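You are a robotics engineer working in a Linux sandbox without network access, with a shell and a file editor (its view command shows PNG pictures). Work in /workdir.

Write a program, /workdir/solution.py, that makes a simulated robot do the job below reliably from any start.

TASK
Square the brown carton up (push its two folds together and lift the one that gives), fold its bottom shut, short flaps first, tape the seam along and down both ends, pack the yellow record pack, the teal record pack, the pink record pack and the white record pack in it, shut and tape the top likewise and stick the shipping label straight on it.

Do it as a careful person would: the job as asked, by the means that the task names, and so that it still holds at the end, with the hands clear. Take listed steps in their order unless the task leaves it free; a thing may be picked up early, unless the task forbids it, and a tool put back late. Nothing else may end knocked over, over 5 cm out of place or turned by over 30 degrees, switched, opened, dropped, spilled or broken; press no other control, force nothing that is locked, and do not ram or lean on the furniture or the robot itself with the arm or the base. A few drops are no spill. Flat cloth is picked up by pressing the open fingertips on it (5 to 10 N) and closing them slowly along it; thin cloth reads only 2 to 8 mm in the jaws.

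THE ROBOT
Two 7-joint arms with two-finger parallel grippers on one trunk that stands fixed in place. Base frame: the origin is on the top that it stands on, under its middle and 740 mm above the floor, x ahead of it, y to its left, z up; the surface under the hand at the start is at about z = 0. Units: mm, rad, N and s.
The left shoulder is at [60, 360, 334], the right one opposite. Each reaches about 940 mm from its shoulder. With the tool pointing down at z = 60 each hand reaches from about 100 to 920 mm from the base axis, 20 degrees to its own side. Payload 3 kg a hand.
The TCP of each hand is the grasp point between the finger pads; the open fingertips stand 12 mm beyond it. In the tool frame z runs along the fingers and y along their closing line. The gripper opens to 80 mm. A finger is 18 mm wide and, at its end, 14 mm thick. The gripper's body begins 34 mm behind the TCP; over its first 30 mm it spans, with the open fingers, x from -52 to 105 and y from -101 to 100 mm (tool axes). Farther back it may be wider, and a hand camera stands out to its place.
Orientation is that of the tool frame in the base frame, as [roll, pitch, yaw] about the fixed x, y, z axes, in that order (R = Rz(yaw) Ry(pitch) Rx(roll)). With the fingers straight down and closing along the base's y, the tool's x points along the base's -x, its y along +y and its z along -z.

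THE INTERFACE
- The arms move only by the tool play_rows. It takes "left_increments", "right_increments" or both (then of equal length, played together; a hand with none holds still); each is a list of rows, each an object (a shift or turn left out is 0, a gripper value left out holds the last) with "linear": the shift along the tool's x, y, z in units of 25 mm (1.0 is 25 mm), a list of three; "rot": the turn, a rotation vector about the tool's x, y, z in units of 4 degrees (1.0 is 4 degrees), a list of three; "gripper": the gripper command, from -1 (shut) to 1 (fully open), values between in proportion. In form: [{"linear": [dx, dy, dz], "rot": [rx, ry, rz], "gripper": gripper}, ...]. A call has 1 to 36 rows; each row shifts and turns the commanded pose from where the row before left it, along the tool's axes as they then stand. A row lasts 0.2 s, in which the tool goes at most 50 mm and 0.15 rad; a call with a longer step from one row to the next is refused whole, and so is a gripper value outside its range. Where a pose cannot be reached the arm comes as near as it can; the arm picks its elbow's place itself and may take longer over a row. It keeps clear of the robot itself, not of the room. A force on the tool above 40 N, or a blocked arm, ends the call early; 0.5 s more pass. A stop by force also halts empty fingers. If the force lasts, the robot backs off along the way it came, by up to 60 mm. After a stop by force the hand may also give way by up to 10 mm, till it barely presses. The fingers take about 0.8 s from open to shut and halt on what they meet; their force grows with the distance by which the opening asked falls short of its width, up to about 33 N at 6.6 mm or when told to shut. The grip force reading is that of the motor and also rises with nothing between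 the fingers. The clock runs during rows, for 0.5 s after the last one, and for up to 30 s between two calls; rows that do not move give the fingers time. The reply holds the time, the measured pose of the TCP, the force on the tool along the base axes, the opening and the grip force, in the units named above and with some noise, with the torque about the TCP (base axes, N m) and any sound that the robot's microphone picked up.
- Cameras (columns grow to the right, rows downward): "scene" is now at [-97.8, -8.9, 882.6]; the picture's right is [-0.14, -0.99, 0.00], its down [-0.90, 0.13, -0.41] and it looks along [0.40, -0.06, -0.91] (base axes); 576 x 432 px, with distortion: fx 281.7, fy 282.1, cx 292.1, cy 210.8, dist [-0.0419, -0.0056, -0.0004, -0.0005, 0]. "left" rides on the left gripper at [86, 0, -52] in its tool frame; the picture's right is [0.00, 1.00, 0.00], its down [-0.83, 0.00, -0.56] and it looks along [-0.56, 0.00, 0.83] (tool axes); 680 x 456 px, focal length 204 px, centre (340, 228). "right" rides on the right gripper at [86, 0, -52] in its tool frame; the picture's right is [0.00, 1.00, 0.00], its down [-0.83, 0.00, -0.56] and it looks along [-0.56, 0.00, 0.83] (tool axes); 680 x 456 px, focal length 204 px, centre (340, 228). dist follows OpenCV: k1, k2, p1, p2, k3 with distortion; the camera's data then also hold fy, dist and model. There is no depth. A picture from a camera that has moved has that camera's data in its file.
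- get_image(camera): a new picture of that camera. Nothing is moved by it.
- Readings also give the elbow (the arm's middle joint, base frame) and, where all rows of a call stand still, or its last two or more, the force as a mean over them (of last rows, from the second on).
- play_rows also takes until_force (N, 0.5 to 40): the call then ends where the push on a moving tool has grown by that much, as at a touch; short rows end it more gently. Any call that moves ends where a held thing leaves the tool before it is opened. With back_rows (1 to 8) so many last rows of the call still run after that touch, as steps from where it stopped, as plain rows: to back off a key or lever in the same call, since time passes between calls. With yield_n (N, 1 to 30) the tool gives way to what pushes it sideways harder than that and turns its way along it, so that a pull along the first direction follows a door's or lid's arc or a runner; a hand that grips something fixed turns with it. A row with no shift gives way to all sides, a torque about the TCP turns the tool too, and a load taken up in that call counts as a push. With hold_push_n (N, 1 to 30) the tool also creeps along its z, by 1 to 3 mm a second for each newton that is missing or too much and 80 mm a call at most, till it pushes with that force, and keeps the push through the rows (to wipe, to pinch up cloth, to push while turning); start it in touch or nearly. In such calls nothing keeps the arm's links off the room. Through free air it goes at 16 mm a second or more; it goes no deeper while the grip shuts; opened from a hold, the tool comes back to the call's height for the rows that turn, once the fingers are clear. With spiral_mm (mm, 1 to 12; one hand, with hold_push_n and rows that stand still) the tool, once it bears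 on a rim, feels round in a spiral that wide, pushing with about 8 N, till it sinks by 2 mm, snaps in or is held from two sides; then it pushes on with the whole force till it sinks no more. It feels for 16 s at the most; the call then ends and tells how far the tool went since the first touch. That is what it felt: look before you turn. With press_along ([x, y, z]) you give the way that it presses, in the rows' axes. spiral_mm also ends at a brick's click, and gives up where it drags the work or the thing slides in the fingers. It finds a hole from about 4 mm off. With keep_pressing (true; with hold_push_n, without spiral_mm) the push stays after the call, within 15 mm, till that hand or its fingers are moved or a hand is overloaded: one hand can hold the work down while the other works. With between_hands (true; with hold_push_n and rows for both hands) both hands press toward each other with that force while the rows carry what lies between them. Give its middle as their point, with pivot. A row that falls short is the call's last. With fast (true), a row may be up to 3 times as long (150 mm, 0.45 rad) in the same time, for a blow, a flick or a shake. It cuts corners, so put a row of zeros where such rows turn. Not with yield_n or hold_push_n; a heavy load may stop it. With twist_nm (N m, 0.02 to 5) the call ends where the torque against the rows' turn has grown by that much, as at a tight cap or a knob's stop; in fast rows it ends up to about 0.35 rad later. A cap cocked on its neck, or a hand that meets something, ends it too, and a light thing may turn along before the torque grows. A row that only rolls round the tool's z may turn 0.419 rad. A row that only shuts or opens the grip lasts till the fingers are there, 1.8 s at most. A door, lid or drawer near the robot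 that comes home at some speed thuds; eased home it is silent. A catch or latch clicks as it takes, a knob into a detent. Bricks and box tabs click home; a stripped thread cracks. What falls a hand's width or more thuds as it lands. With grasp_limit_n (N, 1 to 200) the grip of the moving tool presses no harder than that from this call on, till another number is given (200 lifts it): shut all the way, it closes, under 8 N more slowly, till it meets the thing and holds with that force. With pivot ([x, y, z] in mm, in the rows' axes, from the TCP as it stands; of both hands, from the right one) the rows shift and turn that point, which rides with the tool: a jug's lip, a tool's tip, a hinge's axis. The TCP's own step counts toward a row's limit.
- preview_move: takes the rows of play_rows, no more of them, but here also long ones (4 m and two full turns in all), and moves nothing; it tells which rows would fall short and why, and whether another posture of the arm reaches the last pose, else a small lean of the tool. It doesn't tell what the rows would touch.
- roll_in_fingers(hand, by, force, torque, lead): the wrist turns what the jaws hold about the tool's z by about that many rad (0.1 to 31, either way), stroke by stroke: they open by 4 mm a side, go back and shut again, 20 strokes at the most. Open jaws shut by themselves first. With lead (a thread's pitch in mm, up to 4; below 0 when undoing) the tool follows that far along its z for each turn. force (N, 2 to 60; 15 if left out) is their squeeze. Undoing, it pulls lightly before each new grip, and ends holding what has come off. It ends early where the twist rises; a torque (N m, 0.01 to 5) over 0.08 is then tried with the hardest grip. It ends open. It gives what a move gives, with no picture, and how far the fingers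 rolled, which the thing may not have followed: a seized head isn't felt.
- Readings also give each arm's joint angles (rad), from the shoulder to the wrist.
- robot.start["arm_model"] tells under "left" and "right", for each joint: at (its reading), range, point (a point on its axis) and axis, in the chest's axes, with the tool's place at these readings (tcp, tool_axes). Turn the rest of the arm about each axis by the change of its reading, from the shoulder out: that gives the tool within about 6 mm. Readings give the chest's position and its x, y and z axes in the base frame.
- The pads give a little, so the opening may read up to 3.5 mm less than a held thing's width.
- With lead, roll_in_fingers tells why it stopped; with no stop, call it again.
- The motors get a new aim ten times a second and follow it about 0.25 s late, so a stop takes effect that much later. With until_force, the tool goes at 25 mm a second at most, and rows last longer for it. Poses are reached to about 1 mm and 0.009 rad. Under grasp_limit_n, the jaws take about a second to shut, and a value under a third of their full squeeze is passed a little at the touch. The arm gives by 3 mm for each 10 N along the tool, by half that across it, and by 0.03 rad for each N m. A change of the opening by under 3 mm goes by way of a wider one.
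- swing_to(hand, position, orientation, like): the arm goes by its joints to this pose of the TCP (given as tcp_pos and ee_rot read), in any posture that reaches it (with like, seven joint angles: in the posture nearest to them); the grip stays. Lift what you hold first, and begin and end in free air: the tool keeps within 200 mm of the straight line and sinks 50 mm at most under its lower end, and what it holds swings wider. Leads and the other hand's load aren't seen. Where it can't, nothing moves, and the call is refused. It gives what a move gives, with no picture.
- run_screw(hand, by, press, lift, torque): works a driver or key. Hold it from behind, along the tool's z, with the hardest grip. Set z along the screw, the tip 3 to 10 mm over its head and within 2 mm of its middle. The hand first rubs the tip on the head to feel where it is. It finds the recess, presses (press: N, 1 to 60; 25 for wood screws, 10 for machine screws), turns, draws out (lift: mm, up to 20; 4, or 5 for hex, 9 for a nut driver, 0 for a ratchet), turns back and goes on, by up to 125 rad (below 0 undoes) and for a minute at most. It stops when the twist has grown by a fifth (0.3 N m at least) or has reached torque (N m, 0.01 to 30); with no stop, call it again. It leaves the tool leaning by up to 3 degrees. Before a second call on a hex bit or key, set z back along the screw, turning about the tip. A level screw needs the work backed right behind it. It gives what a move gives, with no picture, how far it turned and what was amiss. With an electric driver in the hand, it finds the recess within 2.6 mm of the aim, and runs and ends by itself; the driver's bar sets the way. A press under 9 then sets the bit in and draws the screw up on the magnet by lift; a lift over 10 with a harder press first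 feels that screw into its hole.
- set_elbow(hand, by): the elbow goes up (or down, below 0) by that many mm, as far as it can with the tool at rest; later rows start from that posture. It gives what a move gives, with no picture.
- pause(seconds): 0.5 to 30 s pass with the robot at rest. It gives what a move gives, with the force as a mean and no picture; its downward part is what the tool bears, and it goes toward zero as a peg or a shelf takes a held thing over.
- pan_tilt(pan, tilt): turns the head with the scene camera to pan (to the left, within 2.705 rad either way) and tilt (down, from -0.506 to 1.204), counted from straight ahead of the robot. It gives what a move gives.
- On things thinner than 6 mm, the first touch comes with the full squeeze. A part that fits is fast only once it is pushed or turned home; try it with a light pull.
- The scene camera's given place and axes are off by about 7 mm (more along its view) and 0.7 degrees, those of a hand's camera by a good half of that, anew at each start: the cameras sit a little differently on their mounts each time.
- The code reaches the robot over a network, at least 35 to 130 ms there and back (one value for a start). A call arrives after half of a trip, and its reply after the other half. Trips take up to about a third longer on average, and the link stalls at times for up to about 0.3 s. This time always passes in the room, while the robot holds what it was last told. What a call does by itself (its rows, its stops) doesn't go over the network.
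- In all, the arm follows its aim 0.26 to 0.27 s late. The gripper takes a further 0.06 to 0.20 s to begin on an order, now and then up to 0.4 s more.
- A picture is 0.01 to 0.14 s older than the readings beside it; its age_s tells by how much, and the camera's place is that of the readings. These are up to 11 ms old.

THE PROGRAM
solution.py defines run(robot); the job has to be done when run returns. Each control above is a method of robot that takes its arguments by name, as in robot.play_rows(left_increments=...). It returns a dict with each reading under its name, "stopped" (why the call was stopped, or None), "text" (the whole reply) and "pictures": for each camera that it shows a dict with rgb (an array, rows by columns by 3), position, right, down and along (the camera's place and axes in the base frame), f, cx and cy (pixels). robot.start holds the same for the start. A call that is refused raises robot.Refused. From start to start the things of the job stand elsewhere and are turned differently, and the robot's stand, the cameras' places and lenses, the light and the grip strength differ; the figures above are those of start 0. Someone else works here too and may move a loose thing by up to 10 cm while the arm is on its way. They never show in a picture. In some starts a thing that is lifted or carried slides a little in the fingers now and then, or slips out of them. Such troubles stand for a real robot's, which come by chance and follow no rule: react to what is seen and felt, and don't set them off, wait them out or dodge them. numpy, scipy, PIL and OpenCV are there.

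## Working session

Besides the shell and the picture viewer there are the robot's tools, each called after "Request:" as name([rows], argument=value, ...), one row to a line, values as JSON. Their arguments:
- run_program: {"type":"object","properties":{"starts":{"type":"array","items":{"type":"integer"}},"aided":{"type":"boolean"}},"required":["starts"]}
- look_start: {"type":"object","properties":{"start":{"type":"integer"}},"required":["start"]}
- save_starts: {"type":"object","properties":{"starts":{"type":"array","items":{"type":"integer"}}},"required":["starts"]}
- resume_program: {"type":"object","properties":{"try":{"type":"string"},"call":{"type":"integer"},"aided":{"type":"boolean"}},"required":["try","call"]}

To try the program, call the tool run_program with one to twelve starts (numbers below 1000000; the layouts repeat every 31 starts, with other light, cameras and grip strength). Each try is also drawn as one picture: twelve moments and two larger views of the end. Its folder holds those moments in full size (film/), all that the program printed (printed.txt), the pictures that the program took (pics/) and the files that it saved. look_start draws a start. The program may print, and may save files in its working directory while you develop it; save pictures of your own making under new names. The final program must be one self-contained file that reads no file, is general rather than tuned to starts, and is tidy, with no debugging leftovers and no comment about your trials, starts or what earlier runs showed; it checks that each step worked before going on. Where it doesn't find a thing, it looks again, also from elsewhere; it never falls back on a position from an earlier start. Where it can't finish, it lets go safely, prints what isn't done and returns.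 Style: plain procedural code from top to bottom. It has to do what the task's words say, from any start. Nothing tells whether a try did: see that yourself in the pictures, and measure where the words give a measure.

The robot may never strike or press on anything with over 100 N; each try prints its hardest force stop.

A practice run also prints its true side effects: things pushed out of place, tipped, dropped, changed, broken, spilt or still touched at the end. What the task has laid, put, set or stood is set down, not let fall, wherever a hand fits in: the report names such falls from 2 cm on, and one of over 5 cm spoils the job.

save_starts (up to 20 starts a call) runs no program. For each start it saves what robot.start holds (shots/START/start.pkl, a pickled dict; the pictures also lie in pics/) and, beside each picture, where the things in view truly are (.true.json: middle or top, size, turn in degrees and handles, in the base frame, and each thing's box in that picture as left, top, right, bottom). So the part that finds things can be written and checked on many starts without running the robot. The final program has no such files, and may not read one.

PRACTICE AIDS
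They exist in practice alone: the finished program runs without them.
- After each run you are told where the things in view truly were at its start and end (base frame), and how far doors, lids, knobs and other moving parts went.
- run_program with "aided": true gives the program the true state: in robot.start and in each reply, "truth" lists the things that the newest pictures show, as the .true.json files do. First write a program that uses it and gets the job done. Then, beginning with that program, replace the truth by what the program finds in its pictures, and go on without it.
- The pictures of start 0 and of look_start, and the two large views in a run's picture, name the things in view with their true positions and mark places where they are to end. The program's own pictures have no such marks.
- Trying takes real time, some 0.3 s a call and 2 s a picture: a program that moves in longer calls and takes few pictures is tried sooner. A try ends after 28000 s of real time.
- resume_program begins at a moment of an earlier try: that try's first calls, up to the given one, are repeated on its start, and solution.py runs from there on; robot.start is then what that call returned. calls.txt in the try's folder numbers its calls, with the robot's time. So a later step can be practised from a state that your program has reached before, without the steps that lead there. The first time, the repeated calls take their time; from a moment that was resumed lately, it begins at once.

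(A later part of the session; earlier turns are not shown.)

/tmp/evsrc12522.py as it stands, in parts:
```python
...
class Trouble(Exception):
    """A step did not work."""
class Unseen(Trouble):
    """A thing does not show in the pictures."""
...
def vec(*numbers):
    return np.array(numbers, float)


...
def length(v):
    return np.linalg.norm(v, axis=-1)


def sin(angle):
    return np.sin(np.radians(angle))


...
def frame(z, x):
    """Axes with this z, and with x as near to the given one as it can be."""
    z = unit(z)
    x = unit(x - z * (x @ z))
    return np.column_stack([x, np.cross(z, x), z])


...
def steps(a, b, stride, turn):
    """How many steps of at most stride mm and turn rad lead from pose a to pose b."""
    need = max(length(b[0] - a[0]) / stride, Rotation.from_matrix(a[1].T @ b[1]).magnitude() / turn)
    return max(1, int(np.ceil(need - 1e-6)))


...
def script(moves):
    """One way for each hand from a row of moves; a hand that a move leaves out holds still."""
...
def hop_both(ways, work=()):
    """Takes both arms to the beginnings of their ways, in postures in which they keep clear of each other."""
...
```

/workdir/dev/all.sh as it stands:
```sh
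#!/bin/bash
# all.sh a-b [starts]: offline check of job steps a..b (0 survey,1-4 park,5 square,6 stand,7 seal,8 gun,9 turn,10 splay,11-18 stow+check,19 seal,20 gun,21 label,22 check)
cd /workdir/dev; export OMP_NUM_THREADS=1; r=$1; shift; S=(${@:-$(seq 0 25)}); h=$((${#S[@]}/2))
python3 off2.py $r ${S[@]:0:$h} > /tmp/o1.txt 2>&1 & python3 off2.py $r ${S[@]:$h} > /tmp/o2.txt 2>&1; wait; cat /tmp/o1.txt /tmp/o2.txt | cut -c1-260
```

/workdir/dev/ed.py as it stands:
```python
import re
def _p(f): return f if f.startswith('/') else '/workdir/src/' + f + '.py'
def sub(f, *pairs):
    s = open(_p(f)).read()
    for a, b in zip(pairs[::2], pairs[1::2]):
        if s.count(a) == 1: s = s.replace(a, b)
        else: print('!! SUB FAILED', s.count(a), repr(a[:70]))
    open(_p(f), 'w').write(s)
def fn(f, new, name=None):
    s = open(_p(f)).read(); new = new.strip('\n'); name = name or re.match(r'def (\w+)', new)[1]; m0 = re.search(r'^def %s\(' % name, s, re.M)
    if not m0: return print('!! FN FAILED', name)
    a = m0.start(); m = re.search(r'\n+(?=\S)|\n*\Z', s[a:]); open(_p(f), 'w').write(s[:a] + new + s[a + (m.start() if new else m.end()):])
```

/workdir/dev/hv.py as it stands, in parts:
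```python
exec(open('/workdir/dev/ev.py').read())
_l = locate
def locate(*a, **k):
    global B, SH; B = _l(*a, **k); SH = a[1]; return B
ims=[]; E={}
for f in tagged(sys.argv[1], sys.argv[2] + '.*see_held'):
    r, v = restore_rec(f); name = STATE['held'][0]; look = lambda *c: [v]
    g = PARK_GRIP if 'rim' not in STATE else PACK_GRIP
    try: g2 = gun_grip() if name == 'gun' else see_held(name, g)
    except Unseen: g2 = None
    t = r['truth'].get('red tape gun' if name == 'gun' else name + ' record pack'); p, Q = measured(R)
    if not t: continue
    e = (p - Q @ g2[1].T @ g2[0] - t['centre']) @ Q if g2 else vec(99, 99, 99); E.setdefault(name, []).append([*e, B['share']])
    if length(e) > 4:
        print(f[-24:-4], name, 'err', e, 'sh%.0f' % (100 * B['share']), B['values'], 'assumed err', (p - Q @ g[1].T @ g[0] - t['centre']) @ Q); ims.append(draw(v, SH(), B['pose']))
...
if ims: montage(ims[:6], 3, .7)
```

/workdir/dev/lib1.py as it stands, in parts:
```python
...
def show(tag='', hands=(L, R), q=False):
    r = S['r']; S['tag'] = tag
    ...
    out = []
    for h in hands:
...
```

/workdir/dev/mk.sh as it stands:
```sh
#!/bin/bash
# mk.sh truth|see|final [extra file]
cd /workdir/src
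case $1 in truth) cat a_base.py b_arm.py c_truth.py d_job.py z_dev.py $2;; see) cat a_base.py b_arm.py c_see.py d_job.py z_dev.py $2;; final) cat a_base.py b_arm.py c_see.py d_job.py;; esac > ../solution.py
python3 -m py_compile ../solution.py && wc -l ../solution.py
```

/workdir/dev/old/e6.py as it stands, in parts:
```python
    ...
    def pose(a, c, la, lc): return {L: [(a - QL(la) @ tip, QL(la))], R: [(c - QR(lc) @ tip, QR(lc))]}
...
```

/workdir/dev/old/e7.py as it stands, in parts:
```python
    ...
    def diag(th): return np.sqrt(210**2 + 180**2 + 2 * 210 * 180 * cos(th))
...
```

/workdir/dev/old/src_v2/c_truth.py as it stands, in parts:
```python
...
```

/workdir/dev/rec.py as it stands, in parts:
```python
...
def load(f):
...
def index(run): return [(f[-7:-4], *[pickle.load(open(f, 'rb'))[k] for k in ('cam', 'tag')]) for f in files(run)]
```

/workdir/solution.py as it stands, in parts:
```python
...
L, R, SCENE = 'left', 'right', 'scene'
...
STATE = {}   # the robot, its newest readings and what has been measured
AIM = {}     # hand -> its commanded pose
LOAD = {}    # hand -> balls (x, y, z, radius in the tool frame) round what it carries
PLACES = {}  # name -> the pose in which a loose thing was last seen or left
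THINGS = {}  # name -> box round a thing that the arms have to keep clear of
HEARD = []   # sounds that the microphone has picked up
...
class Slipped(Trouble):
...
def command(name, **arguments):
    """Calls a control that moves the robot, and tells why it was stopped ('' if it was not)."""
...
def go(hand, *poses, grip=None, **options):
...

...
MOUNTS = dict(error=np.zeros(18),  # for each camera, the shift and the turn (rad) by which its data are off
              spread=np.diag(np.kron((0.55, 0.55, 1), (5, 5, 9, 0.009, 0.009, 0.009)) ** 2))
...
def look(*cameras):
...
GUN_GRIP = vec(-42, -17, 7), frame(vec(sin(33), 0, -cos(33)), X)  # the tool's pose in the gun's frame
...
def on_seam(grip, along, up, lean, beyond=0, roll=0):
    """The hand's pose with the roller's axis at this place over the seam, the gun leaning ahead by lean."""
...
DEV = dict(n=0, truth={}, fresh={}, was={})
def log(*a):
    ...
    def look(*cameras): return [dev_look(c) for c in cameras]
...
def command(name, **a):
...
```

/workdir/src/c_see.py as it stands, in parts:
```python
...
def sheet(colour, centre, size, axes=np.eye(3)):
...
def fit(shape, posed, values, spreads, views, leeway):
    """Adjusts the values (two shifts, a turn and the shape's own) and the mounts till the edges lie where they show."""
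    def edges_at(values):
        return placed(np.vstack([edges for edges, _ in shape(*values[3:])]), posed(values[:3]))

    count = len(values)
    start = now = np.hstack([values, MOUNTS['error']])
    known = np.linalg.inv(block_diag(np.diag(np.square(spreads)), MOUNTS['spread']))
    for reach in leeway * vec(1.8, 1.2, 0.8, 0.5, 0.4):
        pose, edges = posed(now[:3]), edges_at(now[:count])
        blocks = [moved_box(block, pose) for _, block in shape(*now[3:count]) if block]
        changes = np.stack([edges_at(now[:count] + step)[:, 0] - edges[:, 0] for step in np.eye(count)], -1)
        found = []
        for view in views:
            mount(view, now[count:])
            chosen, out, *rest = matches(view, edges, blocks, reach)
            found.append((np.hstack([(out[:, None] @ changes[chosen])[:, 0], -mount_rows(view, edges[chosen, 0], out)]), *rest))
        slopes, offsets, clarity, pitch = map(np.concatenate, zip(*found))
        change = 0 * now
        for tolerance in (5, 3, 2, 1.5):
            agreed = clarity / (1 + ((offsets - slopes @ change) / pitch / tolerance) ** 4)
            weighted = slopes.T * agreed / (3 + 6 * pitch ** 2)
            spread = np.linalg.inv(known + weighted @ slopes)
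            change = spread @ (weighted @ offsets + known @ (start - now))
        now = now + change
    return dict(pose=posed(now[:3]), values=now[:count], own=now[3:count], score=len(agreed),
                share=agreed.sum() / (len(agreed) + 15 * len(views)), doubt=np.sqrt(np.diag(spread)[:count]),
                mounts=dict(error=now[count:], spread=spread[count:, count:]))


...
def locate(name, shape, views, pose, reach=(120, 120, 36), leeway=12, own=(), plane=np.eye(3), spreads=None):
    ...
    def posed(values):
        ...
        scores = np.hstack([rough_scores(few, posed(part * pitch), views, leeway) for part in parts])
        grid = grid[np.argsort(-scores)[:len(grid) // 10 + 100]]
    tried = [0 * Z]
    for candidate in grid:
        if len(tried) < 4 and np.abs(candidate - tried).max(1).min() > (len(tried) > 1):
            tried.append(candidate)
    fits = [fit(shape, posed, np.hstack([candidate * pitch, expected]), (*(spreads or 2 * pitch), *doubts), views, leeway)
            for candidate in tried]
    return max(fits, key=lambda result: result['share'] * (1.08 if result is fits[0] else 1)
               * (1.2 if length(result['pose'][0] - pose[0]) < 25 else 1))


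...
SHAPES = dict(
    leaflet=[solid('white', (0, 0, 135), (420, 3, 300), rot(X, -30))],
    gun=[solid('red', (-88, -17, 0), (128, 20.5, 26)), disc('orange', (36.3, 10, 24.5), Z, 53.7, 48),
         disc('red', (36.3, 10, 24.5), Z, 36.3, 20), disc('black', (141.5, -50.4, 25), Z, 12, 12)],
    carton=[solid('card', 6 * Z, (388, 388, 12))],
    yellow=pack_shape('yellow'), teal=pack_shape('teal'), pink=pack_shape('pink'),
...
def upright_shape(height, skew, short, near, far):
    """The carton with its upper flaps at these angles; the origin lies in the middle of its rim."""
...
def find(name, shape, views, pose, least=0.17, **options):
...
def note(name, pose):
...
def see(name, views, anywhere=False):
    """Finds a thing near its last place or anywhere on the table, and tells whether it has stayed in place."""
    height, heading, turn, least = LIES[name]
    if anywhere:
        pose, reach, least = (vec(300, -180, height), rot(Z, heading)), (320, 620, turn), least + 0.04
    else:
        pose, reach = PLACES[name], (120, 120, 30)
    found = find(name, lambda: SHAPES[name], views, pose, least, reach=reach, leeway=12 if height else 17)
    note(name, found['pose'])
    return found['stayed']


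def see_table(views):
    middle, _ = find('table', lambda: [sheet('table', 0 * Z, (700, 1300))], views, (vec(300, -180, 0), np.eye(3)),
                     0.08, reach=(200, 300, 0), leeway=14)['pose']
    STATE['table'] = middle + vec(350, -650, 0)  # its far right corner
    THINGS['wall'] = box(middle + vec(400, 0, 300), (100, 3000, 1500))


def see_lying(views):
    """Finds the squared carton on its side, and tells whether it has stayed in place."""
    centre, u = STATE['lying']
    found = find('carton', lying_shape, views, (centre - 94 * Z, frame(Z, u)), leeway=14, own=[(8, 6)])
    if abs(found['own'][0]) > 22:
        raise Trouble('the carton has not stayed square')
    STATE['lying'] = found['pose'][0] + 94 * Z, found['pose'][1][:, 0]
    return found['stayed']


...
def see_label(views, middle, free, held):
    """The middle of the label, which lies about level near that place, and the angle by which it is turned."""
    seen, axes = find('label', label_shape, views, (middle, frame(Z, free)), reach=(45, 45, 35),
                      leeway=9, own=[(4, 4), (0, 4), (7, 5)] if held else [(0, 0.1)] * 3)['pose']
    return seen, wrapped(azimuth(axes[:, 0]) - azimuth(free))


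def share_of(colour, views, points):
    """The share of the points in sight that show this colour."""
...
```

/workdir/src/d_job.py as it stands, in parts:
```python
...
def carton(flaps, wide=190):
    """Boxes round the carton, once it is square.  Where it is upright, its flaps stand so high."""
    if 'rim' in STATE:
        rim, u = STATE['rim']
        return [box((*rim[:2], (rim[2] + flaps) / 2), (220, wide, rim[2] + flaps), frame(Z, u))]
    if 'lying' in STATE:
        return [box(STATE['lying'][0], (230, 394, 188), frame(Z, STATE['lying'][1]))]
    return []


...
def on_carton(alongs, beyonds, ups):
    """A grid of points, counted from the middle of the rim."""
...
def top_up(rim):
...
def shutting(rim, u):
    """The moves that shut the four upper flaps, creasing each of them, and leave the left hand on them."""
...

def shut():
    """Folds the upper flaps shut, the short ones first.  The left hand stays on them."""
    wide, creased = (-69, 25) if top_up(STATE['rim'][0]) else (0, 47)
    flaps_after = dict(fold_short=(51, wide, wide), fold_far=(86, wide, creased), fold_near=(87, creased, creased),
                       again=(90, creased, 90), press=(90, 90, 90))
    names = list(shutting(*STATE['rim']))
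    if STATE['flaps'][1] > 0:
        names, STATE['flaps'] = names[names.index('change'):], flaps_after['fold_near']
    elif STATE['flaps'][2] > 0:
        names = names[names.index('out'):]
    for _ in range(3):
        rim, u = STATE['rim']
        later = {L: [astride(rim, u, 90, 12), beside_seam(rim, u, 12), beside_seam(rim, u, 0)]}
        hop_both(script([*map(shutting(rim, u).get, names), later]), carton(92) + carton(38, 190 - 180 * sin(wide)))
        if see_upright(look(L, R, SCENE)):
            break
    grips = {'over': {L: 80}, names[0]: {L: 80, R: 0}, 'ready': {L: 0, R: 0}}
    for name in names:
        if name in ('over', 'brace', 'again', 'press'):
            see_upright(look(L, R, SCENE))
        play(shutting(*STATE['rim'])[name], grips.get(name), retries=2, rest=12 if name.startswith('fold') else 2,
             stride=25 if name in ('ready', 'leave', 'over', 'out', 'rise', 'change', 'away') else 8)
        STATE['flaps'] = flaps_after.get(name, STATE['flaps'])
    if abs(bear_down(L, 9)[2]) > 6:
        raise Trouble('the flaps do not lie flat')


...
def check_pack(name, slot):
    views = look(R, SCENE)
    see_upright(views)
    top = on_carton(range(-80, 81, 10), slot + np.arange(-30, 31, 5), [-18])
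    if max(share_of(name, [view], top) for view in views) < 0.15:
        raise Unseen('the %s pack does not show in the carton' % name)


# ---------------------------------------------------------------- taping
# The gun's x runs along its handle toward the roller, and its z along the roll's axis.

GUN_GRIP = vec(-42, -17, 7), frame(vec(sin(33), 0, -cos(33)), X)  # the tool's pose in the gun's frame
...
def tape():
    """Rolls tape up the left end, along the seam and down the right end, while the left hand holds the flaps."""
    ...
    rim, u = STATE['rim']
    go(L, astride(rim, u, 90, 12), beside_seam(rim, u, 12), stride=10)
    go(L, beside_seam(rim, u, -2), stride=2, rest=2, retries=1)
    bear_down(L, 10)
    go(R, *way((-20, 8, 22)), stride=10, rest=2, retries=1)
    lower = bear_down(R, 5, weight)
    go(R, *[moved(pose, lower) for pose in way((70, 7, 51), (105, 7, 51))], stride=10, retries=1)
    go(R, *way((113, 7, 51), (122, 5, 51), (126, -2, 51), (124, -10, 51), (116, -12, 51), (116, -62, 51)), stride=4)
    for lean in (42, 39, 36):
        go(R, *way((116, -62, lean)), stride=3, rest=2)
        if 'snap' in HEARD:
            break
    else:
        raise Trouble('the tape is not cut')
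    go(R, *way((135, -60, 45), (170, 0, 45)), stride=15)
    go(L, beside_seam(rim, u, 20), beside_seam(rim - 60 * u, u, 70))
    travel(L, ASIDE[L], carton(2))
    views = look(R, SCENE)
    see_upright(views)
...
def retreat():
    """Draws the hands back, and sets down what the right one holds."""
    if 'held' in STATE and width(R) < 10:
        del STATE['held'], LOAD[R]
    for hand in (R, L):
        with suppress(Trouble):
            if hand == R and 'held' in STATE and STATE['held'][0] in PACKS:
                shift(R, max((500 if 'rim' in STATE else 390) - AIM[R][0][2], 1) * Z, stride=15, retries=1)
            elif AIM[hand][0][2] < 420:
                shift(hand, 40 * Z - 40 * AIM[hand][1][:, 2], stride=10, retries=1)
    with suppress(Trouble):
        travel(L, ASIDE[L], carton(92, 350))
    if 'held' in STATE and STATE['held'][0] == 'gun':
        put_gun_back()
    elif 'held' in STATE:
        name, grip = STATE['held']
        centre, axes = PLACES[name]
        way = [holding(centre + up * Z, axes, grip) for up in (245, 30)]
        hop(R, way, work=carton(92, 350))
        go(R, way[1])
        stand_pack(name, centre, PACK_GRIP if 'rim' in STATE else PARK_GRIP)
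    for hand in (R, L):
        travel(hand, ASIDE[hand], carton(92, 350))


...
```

View /tmp/m.png

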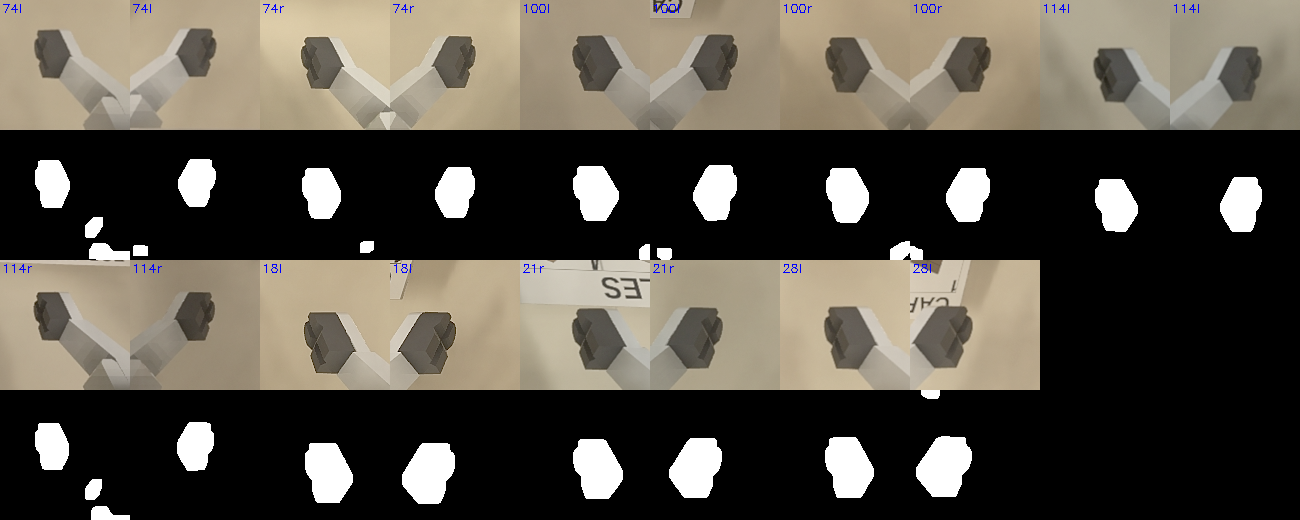

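```bash
cd /workdir/dev; cat > mkres.py <<'E'
"""mkres.py RUN N file: builds solution.py that restores the state of the last look before call N and runs experiment() from file"""
import sys,glob,pickle,base64,zlib,os
run,n,f=sys.argv[1],int(sys.argv[2]),sys.argv[3]
r=pickle.load(open([x for x in sorted(glob.glob(f'/workdir/runs/{run}/rec_*.pkl')) if int(x[-7:-4])<=n][-1],'rb'))
blob=base64.b64encode(zlib.compress(pickle.dumps({k:r[k] for k in ('state','things','places','mounts','load','aim')})))
open('/tmp/extra.py','w').write(f'''
import base64,zlib
def run(robot):
    r=pickle.loads(zlib.decompress(base64.b64decode({blob!r})))
    for d, k in ((STATE, 'state'), (THINGS, 'things'), (PLACES, 'places'), (MOUNTS, 'mounts'), (LOAD, 'load'), (AIM, 'aim')): d.update(r[k])
    STATE.update(robot=robot, readings=robot.start); DEV['n']={n}
    if 'left_tcp_pos' not in robot.start: command('pause', seconds=0.5)
    try: experiment(robot)
    except Exception: log(traceback.format_exc()[-900:])
    look(SCENE)
'''+open(f).read())
os.system('/workdir/dev/mk.sh see /tmp/extra.py')
E
sed -n 228,234p ../runs/067_start74/calls.txt | cut -c1-200
cat > /tmp/x.py <<'E'
def experiment(robot):
    way=lambda *s:[on_seam(GUN_GRIP,*k) for k in s]
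    AIM[R]=way((116,-62,51))[0]
    def step(*st):
        go(R,*way(st),stride=3,rest=2); log('   ',st)
        return 'snap' in HEARD
    for st in [(116,-62,47),(116,-62,44),(116,-62,42),(116,-64,42),(116,-66,42),(116,-68,42),(116,-66,51),(112,-66,51),(112,-68,44),(112,-70,40),(120,-72,40),(126,-76,36),(135,-80,30)]:
        if step(*st): break
    look(R,SCENE)
    go(R, *way((135, -60, 45), (170, 0, 45)), stride=15)
    look(R)
E
python3 mkres.py 067_start74 230 /tmp/x.py
```

```text
228 475.8 s play_rows
229 480.8 s play_rows
230 487.0 s play_rows
231 490.0 s play_rows
232 491.8 s play_rows
233 493.5 s play_rows
234 495.5 s play_rows
1973 ../solution.py
```

Request:
resume_program(try="067_start74", call=230, aided=true)

```text
start 74: the program ran to its end; ended at 492 s after 7 calls; force stops 0; side effects: ds carton front bottom is still touched; ds gun is still touched; picture: runs/069_start74/film.png
truly, at the start (base frame, mm): brown carton middle [218.0, -87.0, 2.0], turned -92.0 degrees; yellow record pack middle [82.0, 162.0, 92.0], turned -92.0 degrees; brown carton inside top [121.0, -83.0, 94.0], turned -92.0 degrees; teal record pack middle [182.0, 184.0, 92.0], turned -88.0 degrees; pink record pack middle [289.0, 162.0, 92.0], turned -101.0 degrees; white record pack middle [401.0, 169.0, 92.0], turned -82.0 degrees; shipping label middle [290.0, -450.0, 75.0], turned -84.0 degrees; leaflet middle [522.0, -262.0, 133.0], turned -91.0 degrees; brown carton back top flap middle [360.0, -273.0, 12.0], turned to 0.0 degrees (shut 90.0, open 0.0); label feeder middle [316.0, -447.0, 38.0], turned -84.0 degrees; brown carton left top flap middle [364.0, -78.0, 9.0], turned to 0.0 degrees (shut 90.0, open 0.0)
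truly, at the end (base frame, mm): brown carton middle [229.0, 67.0, 194.0], turned -94.0 degrees; yellow record pack middle [257.0, -798.0, 92.0], turned -180.0 degrees; teal record pack middle [399.0, -747.0, 92.0], turned 90.0 degrees; pink record pack middle [459.0, -749.0, 92.0], turned -90.0 degrees; white record pack middle [520.0, -748.0, 92.0], turned -90.0 degrees; shipping label middle [290.0, -450.0, 75.0], turned -84.0 degrees; brown carton front bottom flap middle [275.0, 64.0, 297.0], turned to 90.1 degrees (shut 90.0, open 0.0); red tape gun middle [304.0, -172.0, 433.0], turned 86.0 degrees; brown carton right bottom flap middle [317.0, -2.0, 293.0], turned to 89.8 degrees (shut 90.0, open 0.0); brown carton back bottom flap middle [367.0, 55.0, 297.0], turned to 90.1 degrees (shut 90.0, open 0.0); brown carton left wall middle [328.0, 166.0, 194.0], turned to 89.4 degrees (shut 90.0, open 0.0); brown carton right wall middle [313.0, -47.0, 194.0], turned to 89.4 degrees (shut 90.0, open 0.0); brown carton back wall middle [412.0, 52.0, 194.0], turned to 90.6 degrees (shut 90.0, open 0.0); brown carton front top flap middle [229.0, 67.0, 45.0], turned to 0.5 degrees (shut 90.0, open 0.0); brown carton left top flap middle [328.0, 166.0, 49.0], turned to 0.2 degrees (shut 90.0, open 0.0); brown carton back top flap middle [410.0, 52.0, 45.0], turned to 2.6 degrees (shut 90.0, open 0.0)
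truly, parts that move: brown carton back top flap turns from 90 (shut) to 0 (open) degrees: 0 at the start, -0.2 to 4.1 on the way, 2.6 at the end; brown carton left top flap turns from 90 (shut) to 0 (open) degrees: 0 at the start, 0 to 0.3 on the way, 0.2 at the end; brown carton front top flap turns from 90 (shut) to 0 (open) degrees: 0 at the start, 0 to 2.1 on the way, 0.5 at the end; brown carton back wall turns from 90 (shut) to 0 (open) degrees: 178 at the start, 46.2 to 178 on the way, 90.6 at the end; brown carton left wall turns from 90 (shut) to 0 (open) degrees: 2 at the start, 2 to 133.8 on the way, 89.4 at the end; brown carton left bottom flap turns from 90 (shut) to 0 (open) degrees: 0 at the start, 0 to 93.3 on the way, 89.9 at the end; brown carton back bottom flap turns from 90 (shut) to 0 (open) degrees: 0 at the start, -1.5 to 90.3 on the way, 90.1 at the end; brown carton front bottom flap turns from 90 (shut) to 0 (open) degrees: 0 at the start, -1.5 to 90.2 on the way, 90.1 at the end
```

```bash
cd /workdir/dev; cat ../runs/069_start74/log.txt | cut -c1-200
```

```text
#231 487 experiment/step r(309,-165,385) F(0,-3,-4) w23 bB=90 bT=3 bw=91 fB=90 lB=90 lw=89  
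    (116, -62, 47)
#232 489 experiment/step r(310,-157,391) F(0,-2,-4) w23   {'heard': 'snap'}
    (116, -62, 44)
#233 look rw=89
#234 look rB=90
#235 491 experiment r(308,-214,451) F(1,1,-5) w22   
```

```bash
cd /workdir/dev; cat > /tmp/e.py <<'E'
import sys; sys.path.insert(0,'/workdir/dev')
from ed import *
sub('d_job','''    for lean in (42, 39, 36):
        go(R, *way((116, -62, lean)), stride=3, rest=2)
''','''    for along, lean in [(116, lean) for lean in range(47, 38, -2)] + [(113, lean) for lean in range(40, 51, 2)]:
        go(R, *way((along, -62, lean)), stride=2, rest=2)
''','''    views = look(R, SCENE)
    see_upright(views)
    if share_of('orange', views[1:], on_carton(range(-100, 101, 10), (-5, 5), [2])) < 0.7:
        raise Trouble('the tape does not cover the seam')


def seal():
    shut()
    tape()
''','''

def taped():
    views = look(R, SCENE)
    see_upright(views)
    return share_of('orange', views[1:], on_carton(range(-100, 101, 10), (-5, 5), [2])) > 0.7


def seal():
    if min(STATE['flaps']) < 90 or not taped():
        shut()
        tape()
        if not taped():
            raise Trouble('the tape does not cover the seam')
''','''    wide, creased = (-69, 25) if top_up(STATE['rim'][0]) else (0, 47)
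    flaps_after = dict(fold_short=(51, wide, wide), fold_far=(86, wide, creased), fold_near=(87, creased, creased),
                       again=(90, creased, 90), press=(90, 90, 90))
    names = list(shutting(*STATE['rim']))
    if STATE['flaps'][1] > 0:
        names, STATE['flaps'] = names[names.index('change'):], flaps_after['fold_near']
''','''    names = list(shutting(*STATE['rim']))
    if STATE['flaps'][1] > 0:
        names = names[names.index('change'):]
''','''        hop_both(script([*map(shutting(rim, u).get, names), later]), carton(92) + carton(38, 190 - 180 * sin(wide)))
''','''        splayed = carton(38, 358) if top_up(rim) else []
        hop_both(script([*map(shutting(rim, u).get, names), later]), carton(92) + splayed)
''','''        STATE['flaps'] = flaps_after.get(name, STATE['flaps'])
''','''        STATE['flaps'] = max(STATE['flaps'], flaps_after().get(name, ()))
''','''def shut():
''','''def flaps_after():
    """The angles at which the flaps stand after each of the moves that bend them."""
    wide, creased = (-69, 25) if top_up(STATE['rim'][0]) else (0, 47)
    return dict(fold_short=(51, wide, wide), fold_far=(86, wide, creased), fold_near=(87, creased, creased),
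                again=(90, creased, 90), press=(90, 90, 90))


def shut():
''','''    if 'lying' in STATE:
        with suppress(Trouble):
            (see_upright if 'rim' in STATE else see_lying)(look(SCENE))
''','''    with suppress(Trouble):
        if 'rim' in STATE:
            see_upright(look(SCENE), flaps_after().values())
        elif 'lying' in STATE:
            see_lying(look(SCENE))
''')
fn('c_see','''
def see_upright(views, other_flaps=()):
    """Finds the upright carton, whose flaps may also stand in other ways, and tells whether it has stayed in place."""
    def located(flaps):
        skew = (0, 7) if flaps[0] < 80 and not top_up(rim) else (0, 1)
        return locate('carton', lambda *own: upright_shape(rim[2], *own), views, (rim, frame(Z, u)),
                      own=[skew] + [(angle, 2 if angle > 80 else 7) for angle in flaps])

    rim, u = STATE['rim']
    fits = {flaps: located(flaps) for flaps in {STATE['flaps'], *other_flaps}}
    flaps = max(fits, key=lambda flaps: fits[flaps]['share'])
    middle, axes = accept('carton', fits[flaps])
    STATE.update(rim=(middle, axes[:, 0]), flaps=flaps)
    return fits[flaps]['stayed']
''')
fn('c_see','''
def accept(name, found, least=0.17):
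    """The pose of a fit, if enough of its edges show.  A clear fit also tells more about the cameras' mounts."""
    if found['share'] < least:
        raise Unseen('the %s is not seen' % name)
    if found['share'] > 0.3:
        MOUNTS.update(found['mounts'])
        MOUNTS['spread'] += np.diag(np.tile(np.repeat((0.1, 0.0003), 3), 3) ** 2)
    return found['pose']
''','find')
sub('c_see','''    found = find(name, lambda: SHAPES[name], views, pose, least, reach=reach, leeway=12 if height else 17)
    note(name, found['pose'])
''','''    found = locate(name, lambda: SHAPES[name], views, pose, reach, leeway=12 if height else 17)
    note(name, accept(name, found, least))
''','''    middle, _ = find('table', lambda: [sheet('table', 0 * Z, (700, 1300))], views, (vec(300, -180, 0), np.eye(3)),
                     0.08, reach=(200, 300, 0), leeway=14)['pose']
''','''    found = locate('table', lambda: [sheet('table', 0 * Z, (700, 1300))], views, (vec(300, -180, 0), np.eye(3)),
                   reach=(200, 300, 0), leeway=14)
    middle, _ = accept('table', found, 0.1)
''','''    found = find('carton', lying_shape, views, (centre - 94 * Z, frame(Z, u)), leeway=14, own=[(8, 6)])
''','''    found = locate('carton', lying_shape, views, (centre - 94 * Z, frame(Z, u)), leeway=14, own=[(8, 6)])
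    middle, axes = accept('carton', found)
''','''    STATE['lying'] = found['pose'][0] + 94 * Z, found['pose'][1][:, 0]
''','''    STATE['lying'] = middle + 94 * Z, axes[:, 0]
''','''    seen, axes = find('label', label_shape, views, (middle, frame(Z, free)), reach=(45, 45, 35),
                      leeway=9, own=[(4, 4), (0, 4), (7, 5)] if held else [(0, 0.1)] * 3)['pose']
''','''    found = locate('label', label_shape, views, (middle, frame(Z, free)), reach=(45, 45, 35), leeway=9,
                   own=[(4, 4), (0, 4), (7, 5)] if held else [(0, 0.1)] * 3)
    seen, axes = accept('label', found)
''','''    return max(fits, key=lambda result: result['share'] * (1.08 if result is fits[0] else 1)
               * (1.2 if length(result['pose'][0] - pose[0]) < 25 else 1))''','''    for found in fits:
        found['stayed'] = steps(pose, found['pose'], 25, 0.17) == 1
    return max(fits, key=lambda found: found['share'] * (1 + 0.08 * (found is fits[0]) + 0.2 * found['stayed']))''',
'''    return dict(pose=posed(now[:3]), values=now[:count], own=now[3:count], score=len(agreed),
                share=agreed.sum() / (len(agreed) + 15 * len(views)), doubt=np.sqrt(np.diag(spread)[:count]),
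''','''    return dict(pose=posed(now[:3]), values=now[:count], share=agreed.sum() / (len(agreed) + 15 * len(views)),
''',"found['own'][0]","found['values'][3]")
E
python3 /tmp/e.py; grep -n "find(" ../src/*.py; ./mk.sh see; export OMP_NUM_THREADS=1; python3 hv.py '067_start6[24]' 'gun' | tail -5; time ./all.sh 0-24 7 20 25 13
```

```text
1971 ../solution.py
7 t783 cpu49 stand_up/carry/hop_both:c1.48 shut/hop_both:c1.02 STOP 21 the label does not come off the feeder | stand_up:r-leaflet=6 shut.over:r-leaflet=2 shut.hold:r-leaflet=2 shut.out:r-leaflet=4 shut.brace:r-leaflet=5 shut.rise:r-leaflet=4
20 t780 cpu42 tape/take_gun/hop:c1.64 put_gun_back/lay_gun/hop:c1.19 tape/take_gun/hop:c1.32 STOP 21 the label does not come off the feeder | tape:limr=0 tape:r-gun=2 put_gun_back:limr=1 turn_over:limr=5
25 t772 cpu43 STOP 21 the label does not come off the feeder |
13 t812 cpu42 STOP 21 the label does not come off the feeder | survey:l-wall=-4
real	1m33.040s
user	2m46.962s
sys	0m7.540s
```

```bash
cd /workdir/dev; sed -i "s/^def share_of.*/def share_of(*a): return 1/" ../src/c_truth.py; ./all.sh 21-24 7 20 25 13
```

```text
7 t158 cpu7 lay_label/hop_both:c0.90 | lay_label:liml=-10
20 t140 cpu4 put_gun_back/lay_gun/hop:c1.12 | put_gun_back:limr=1
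```

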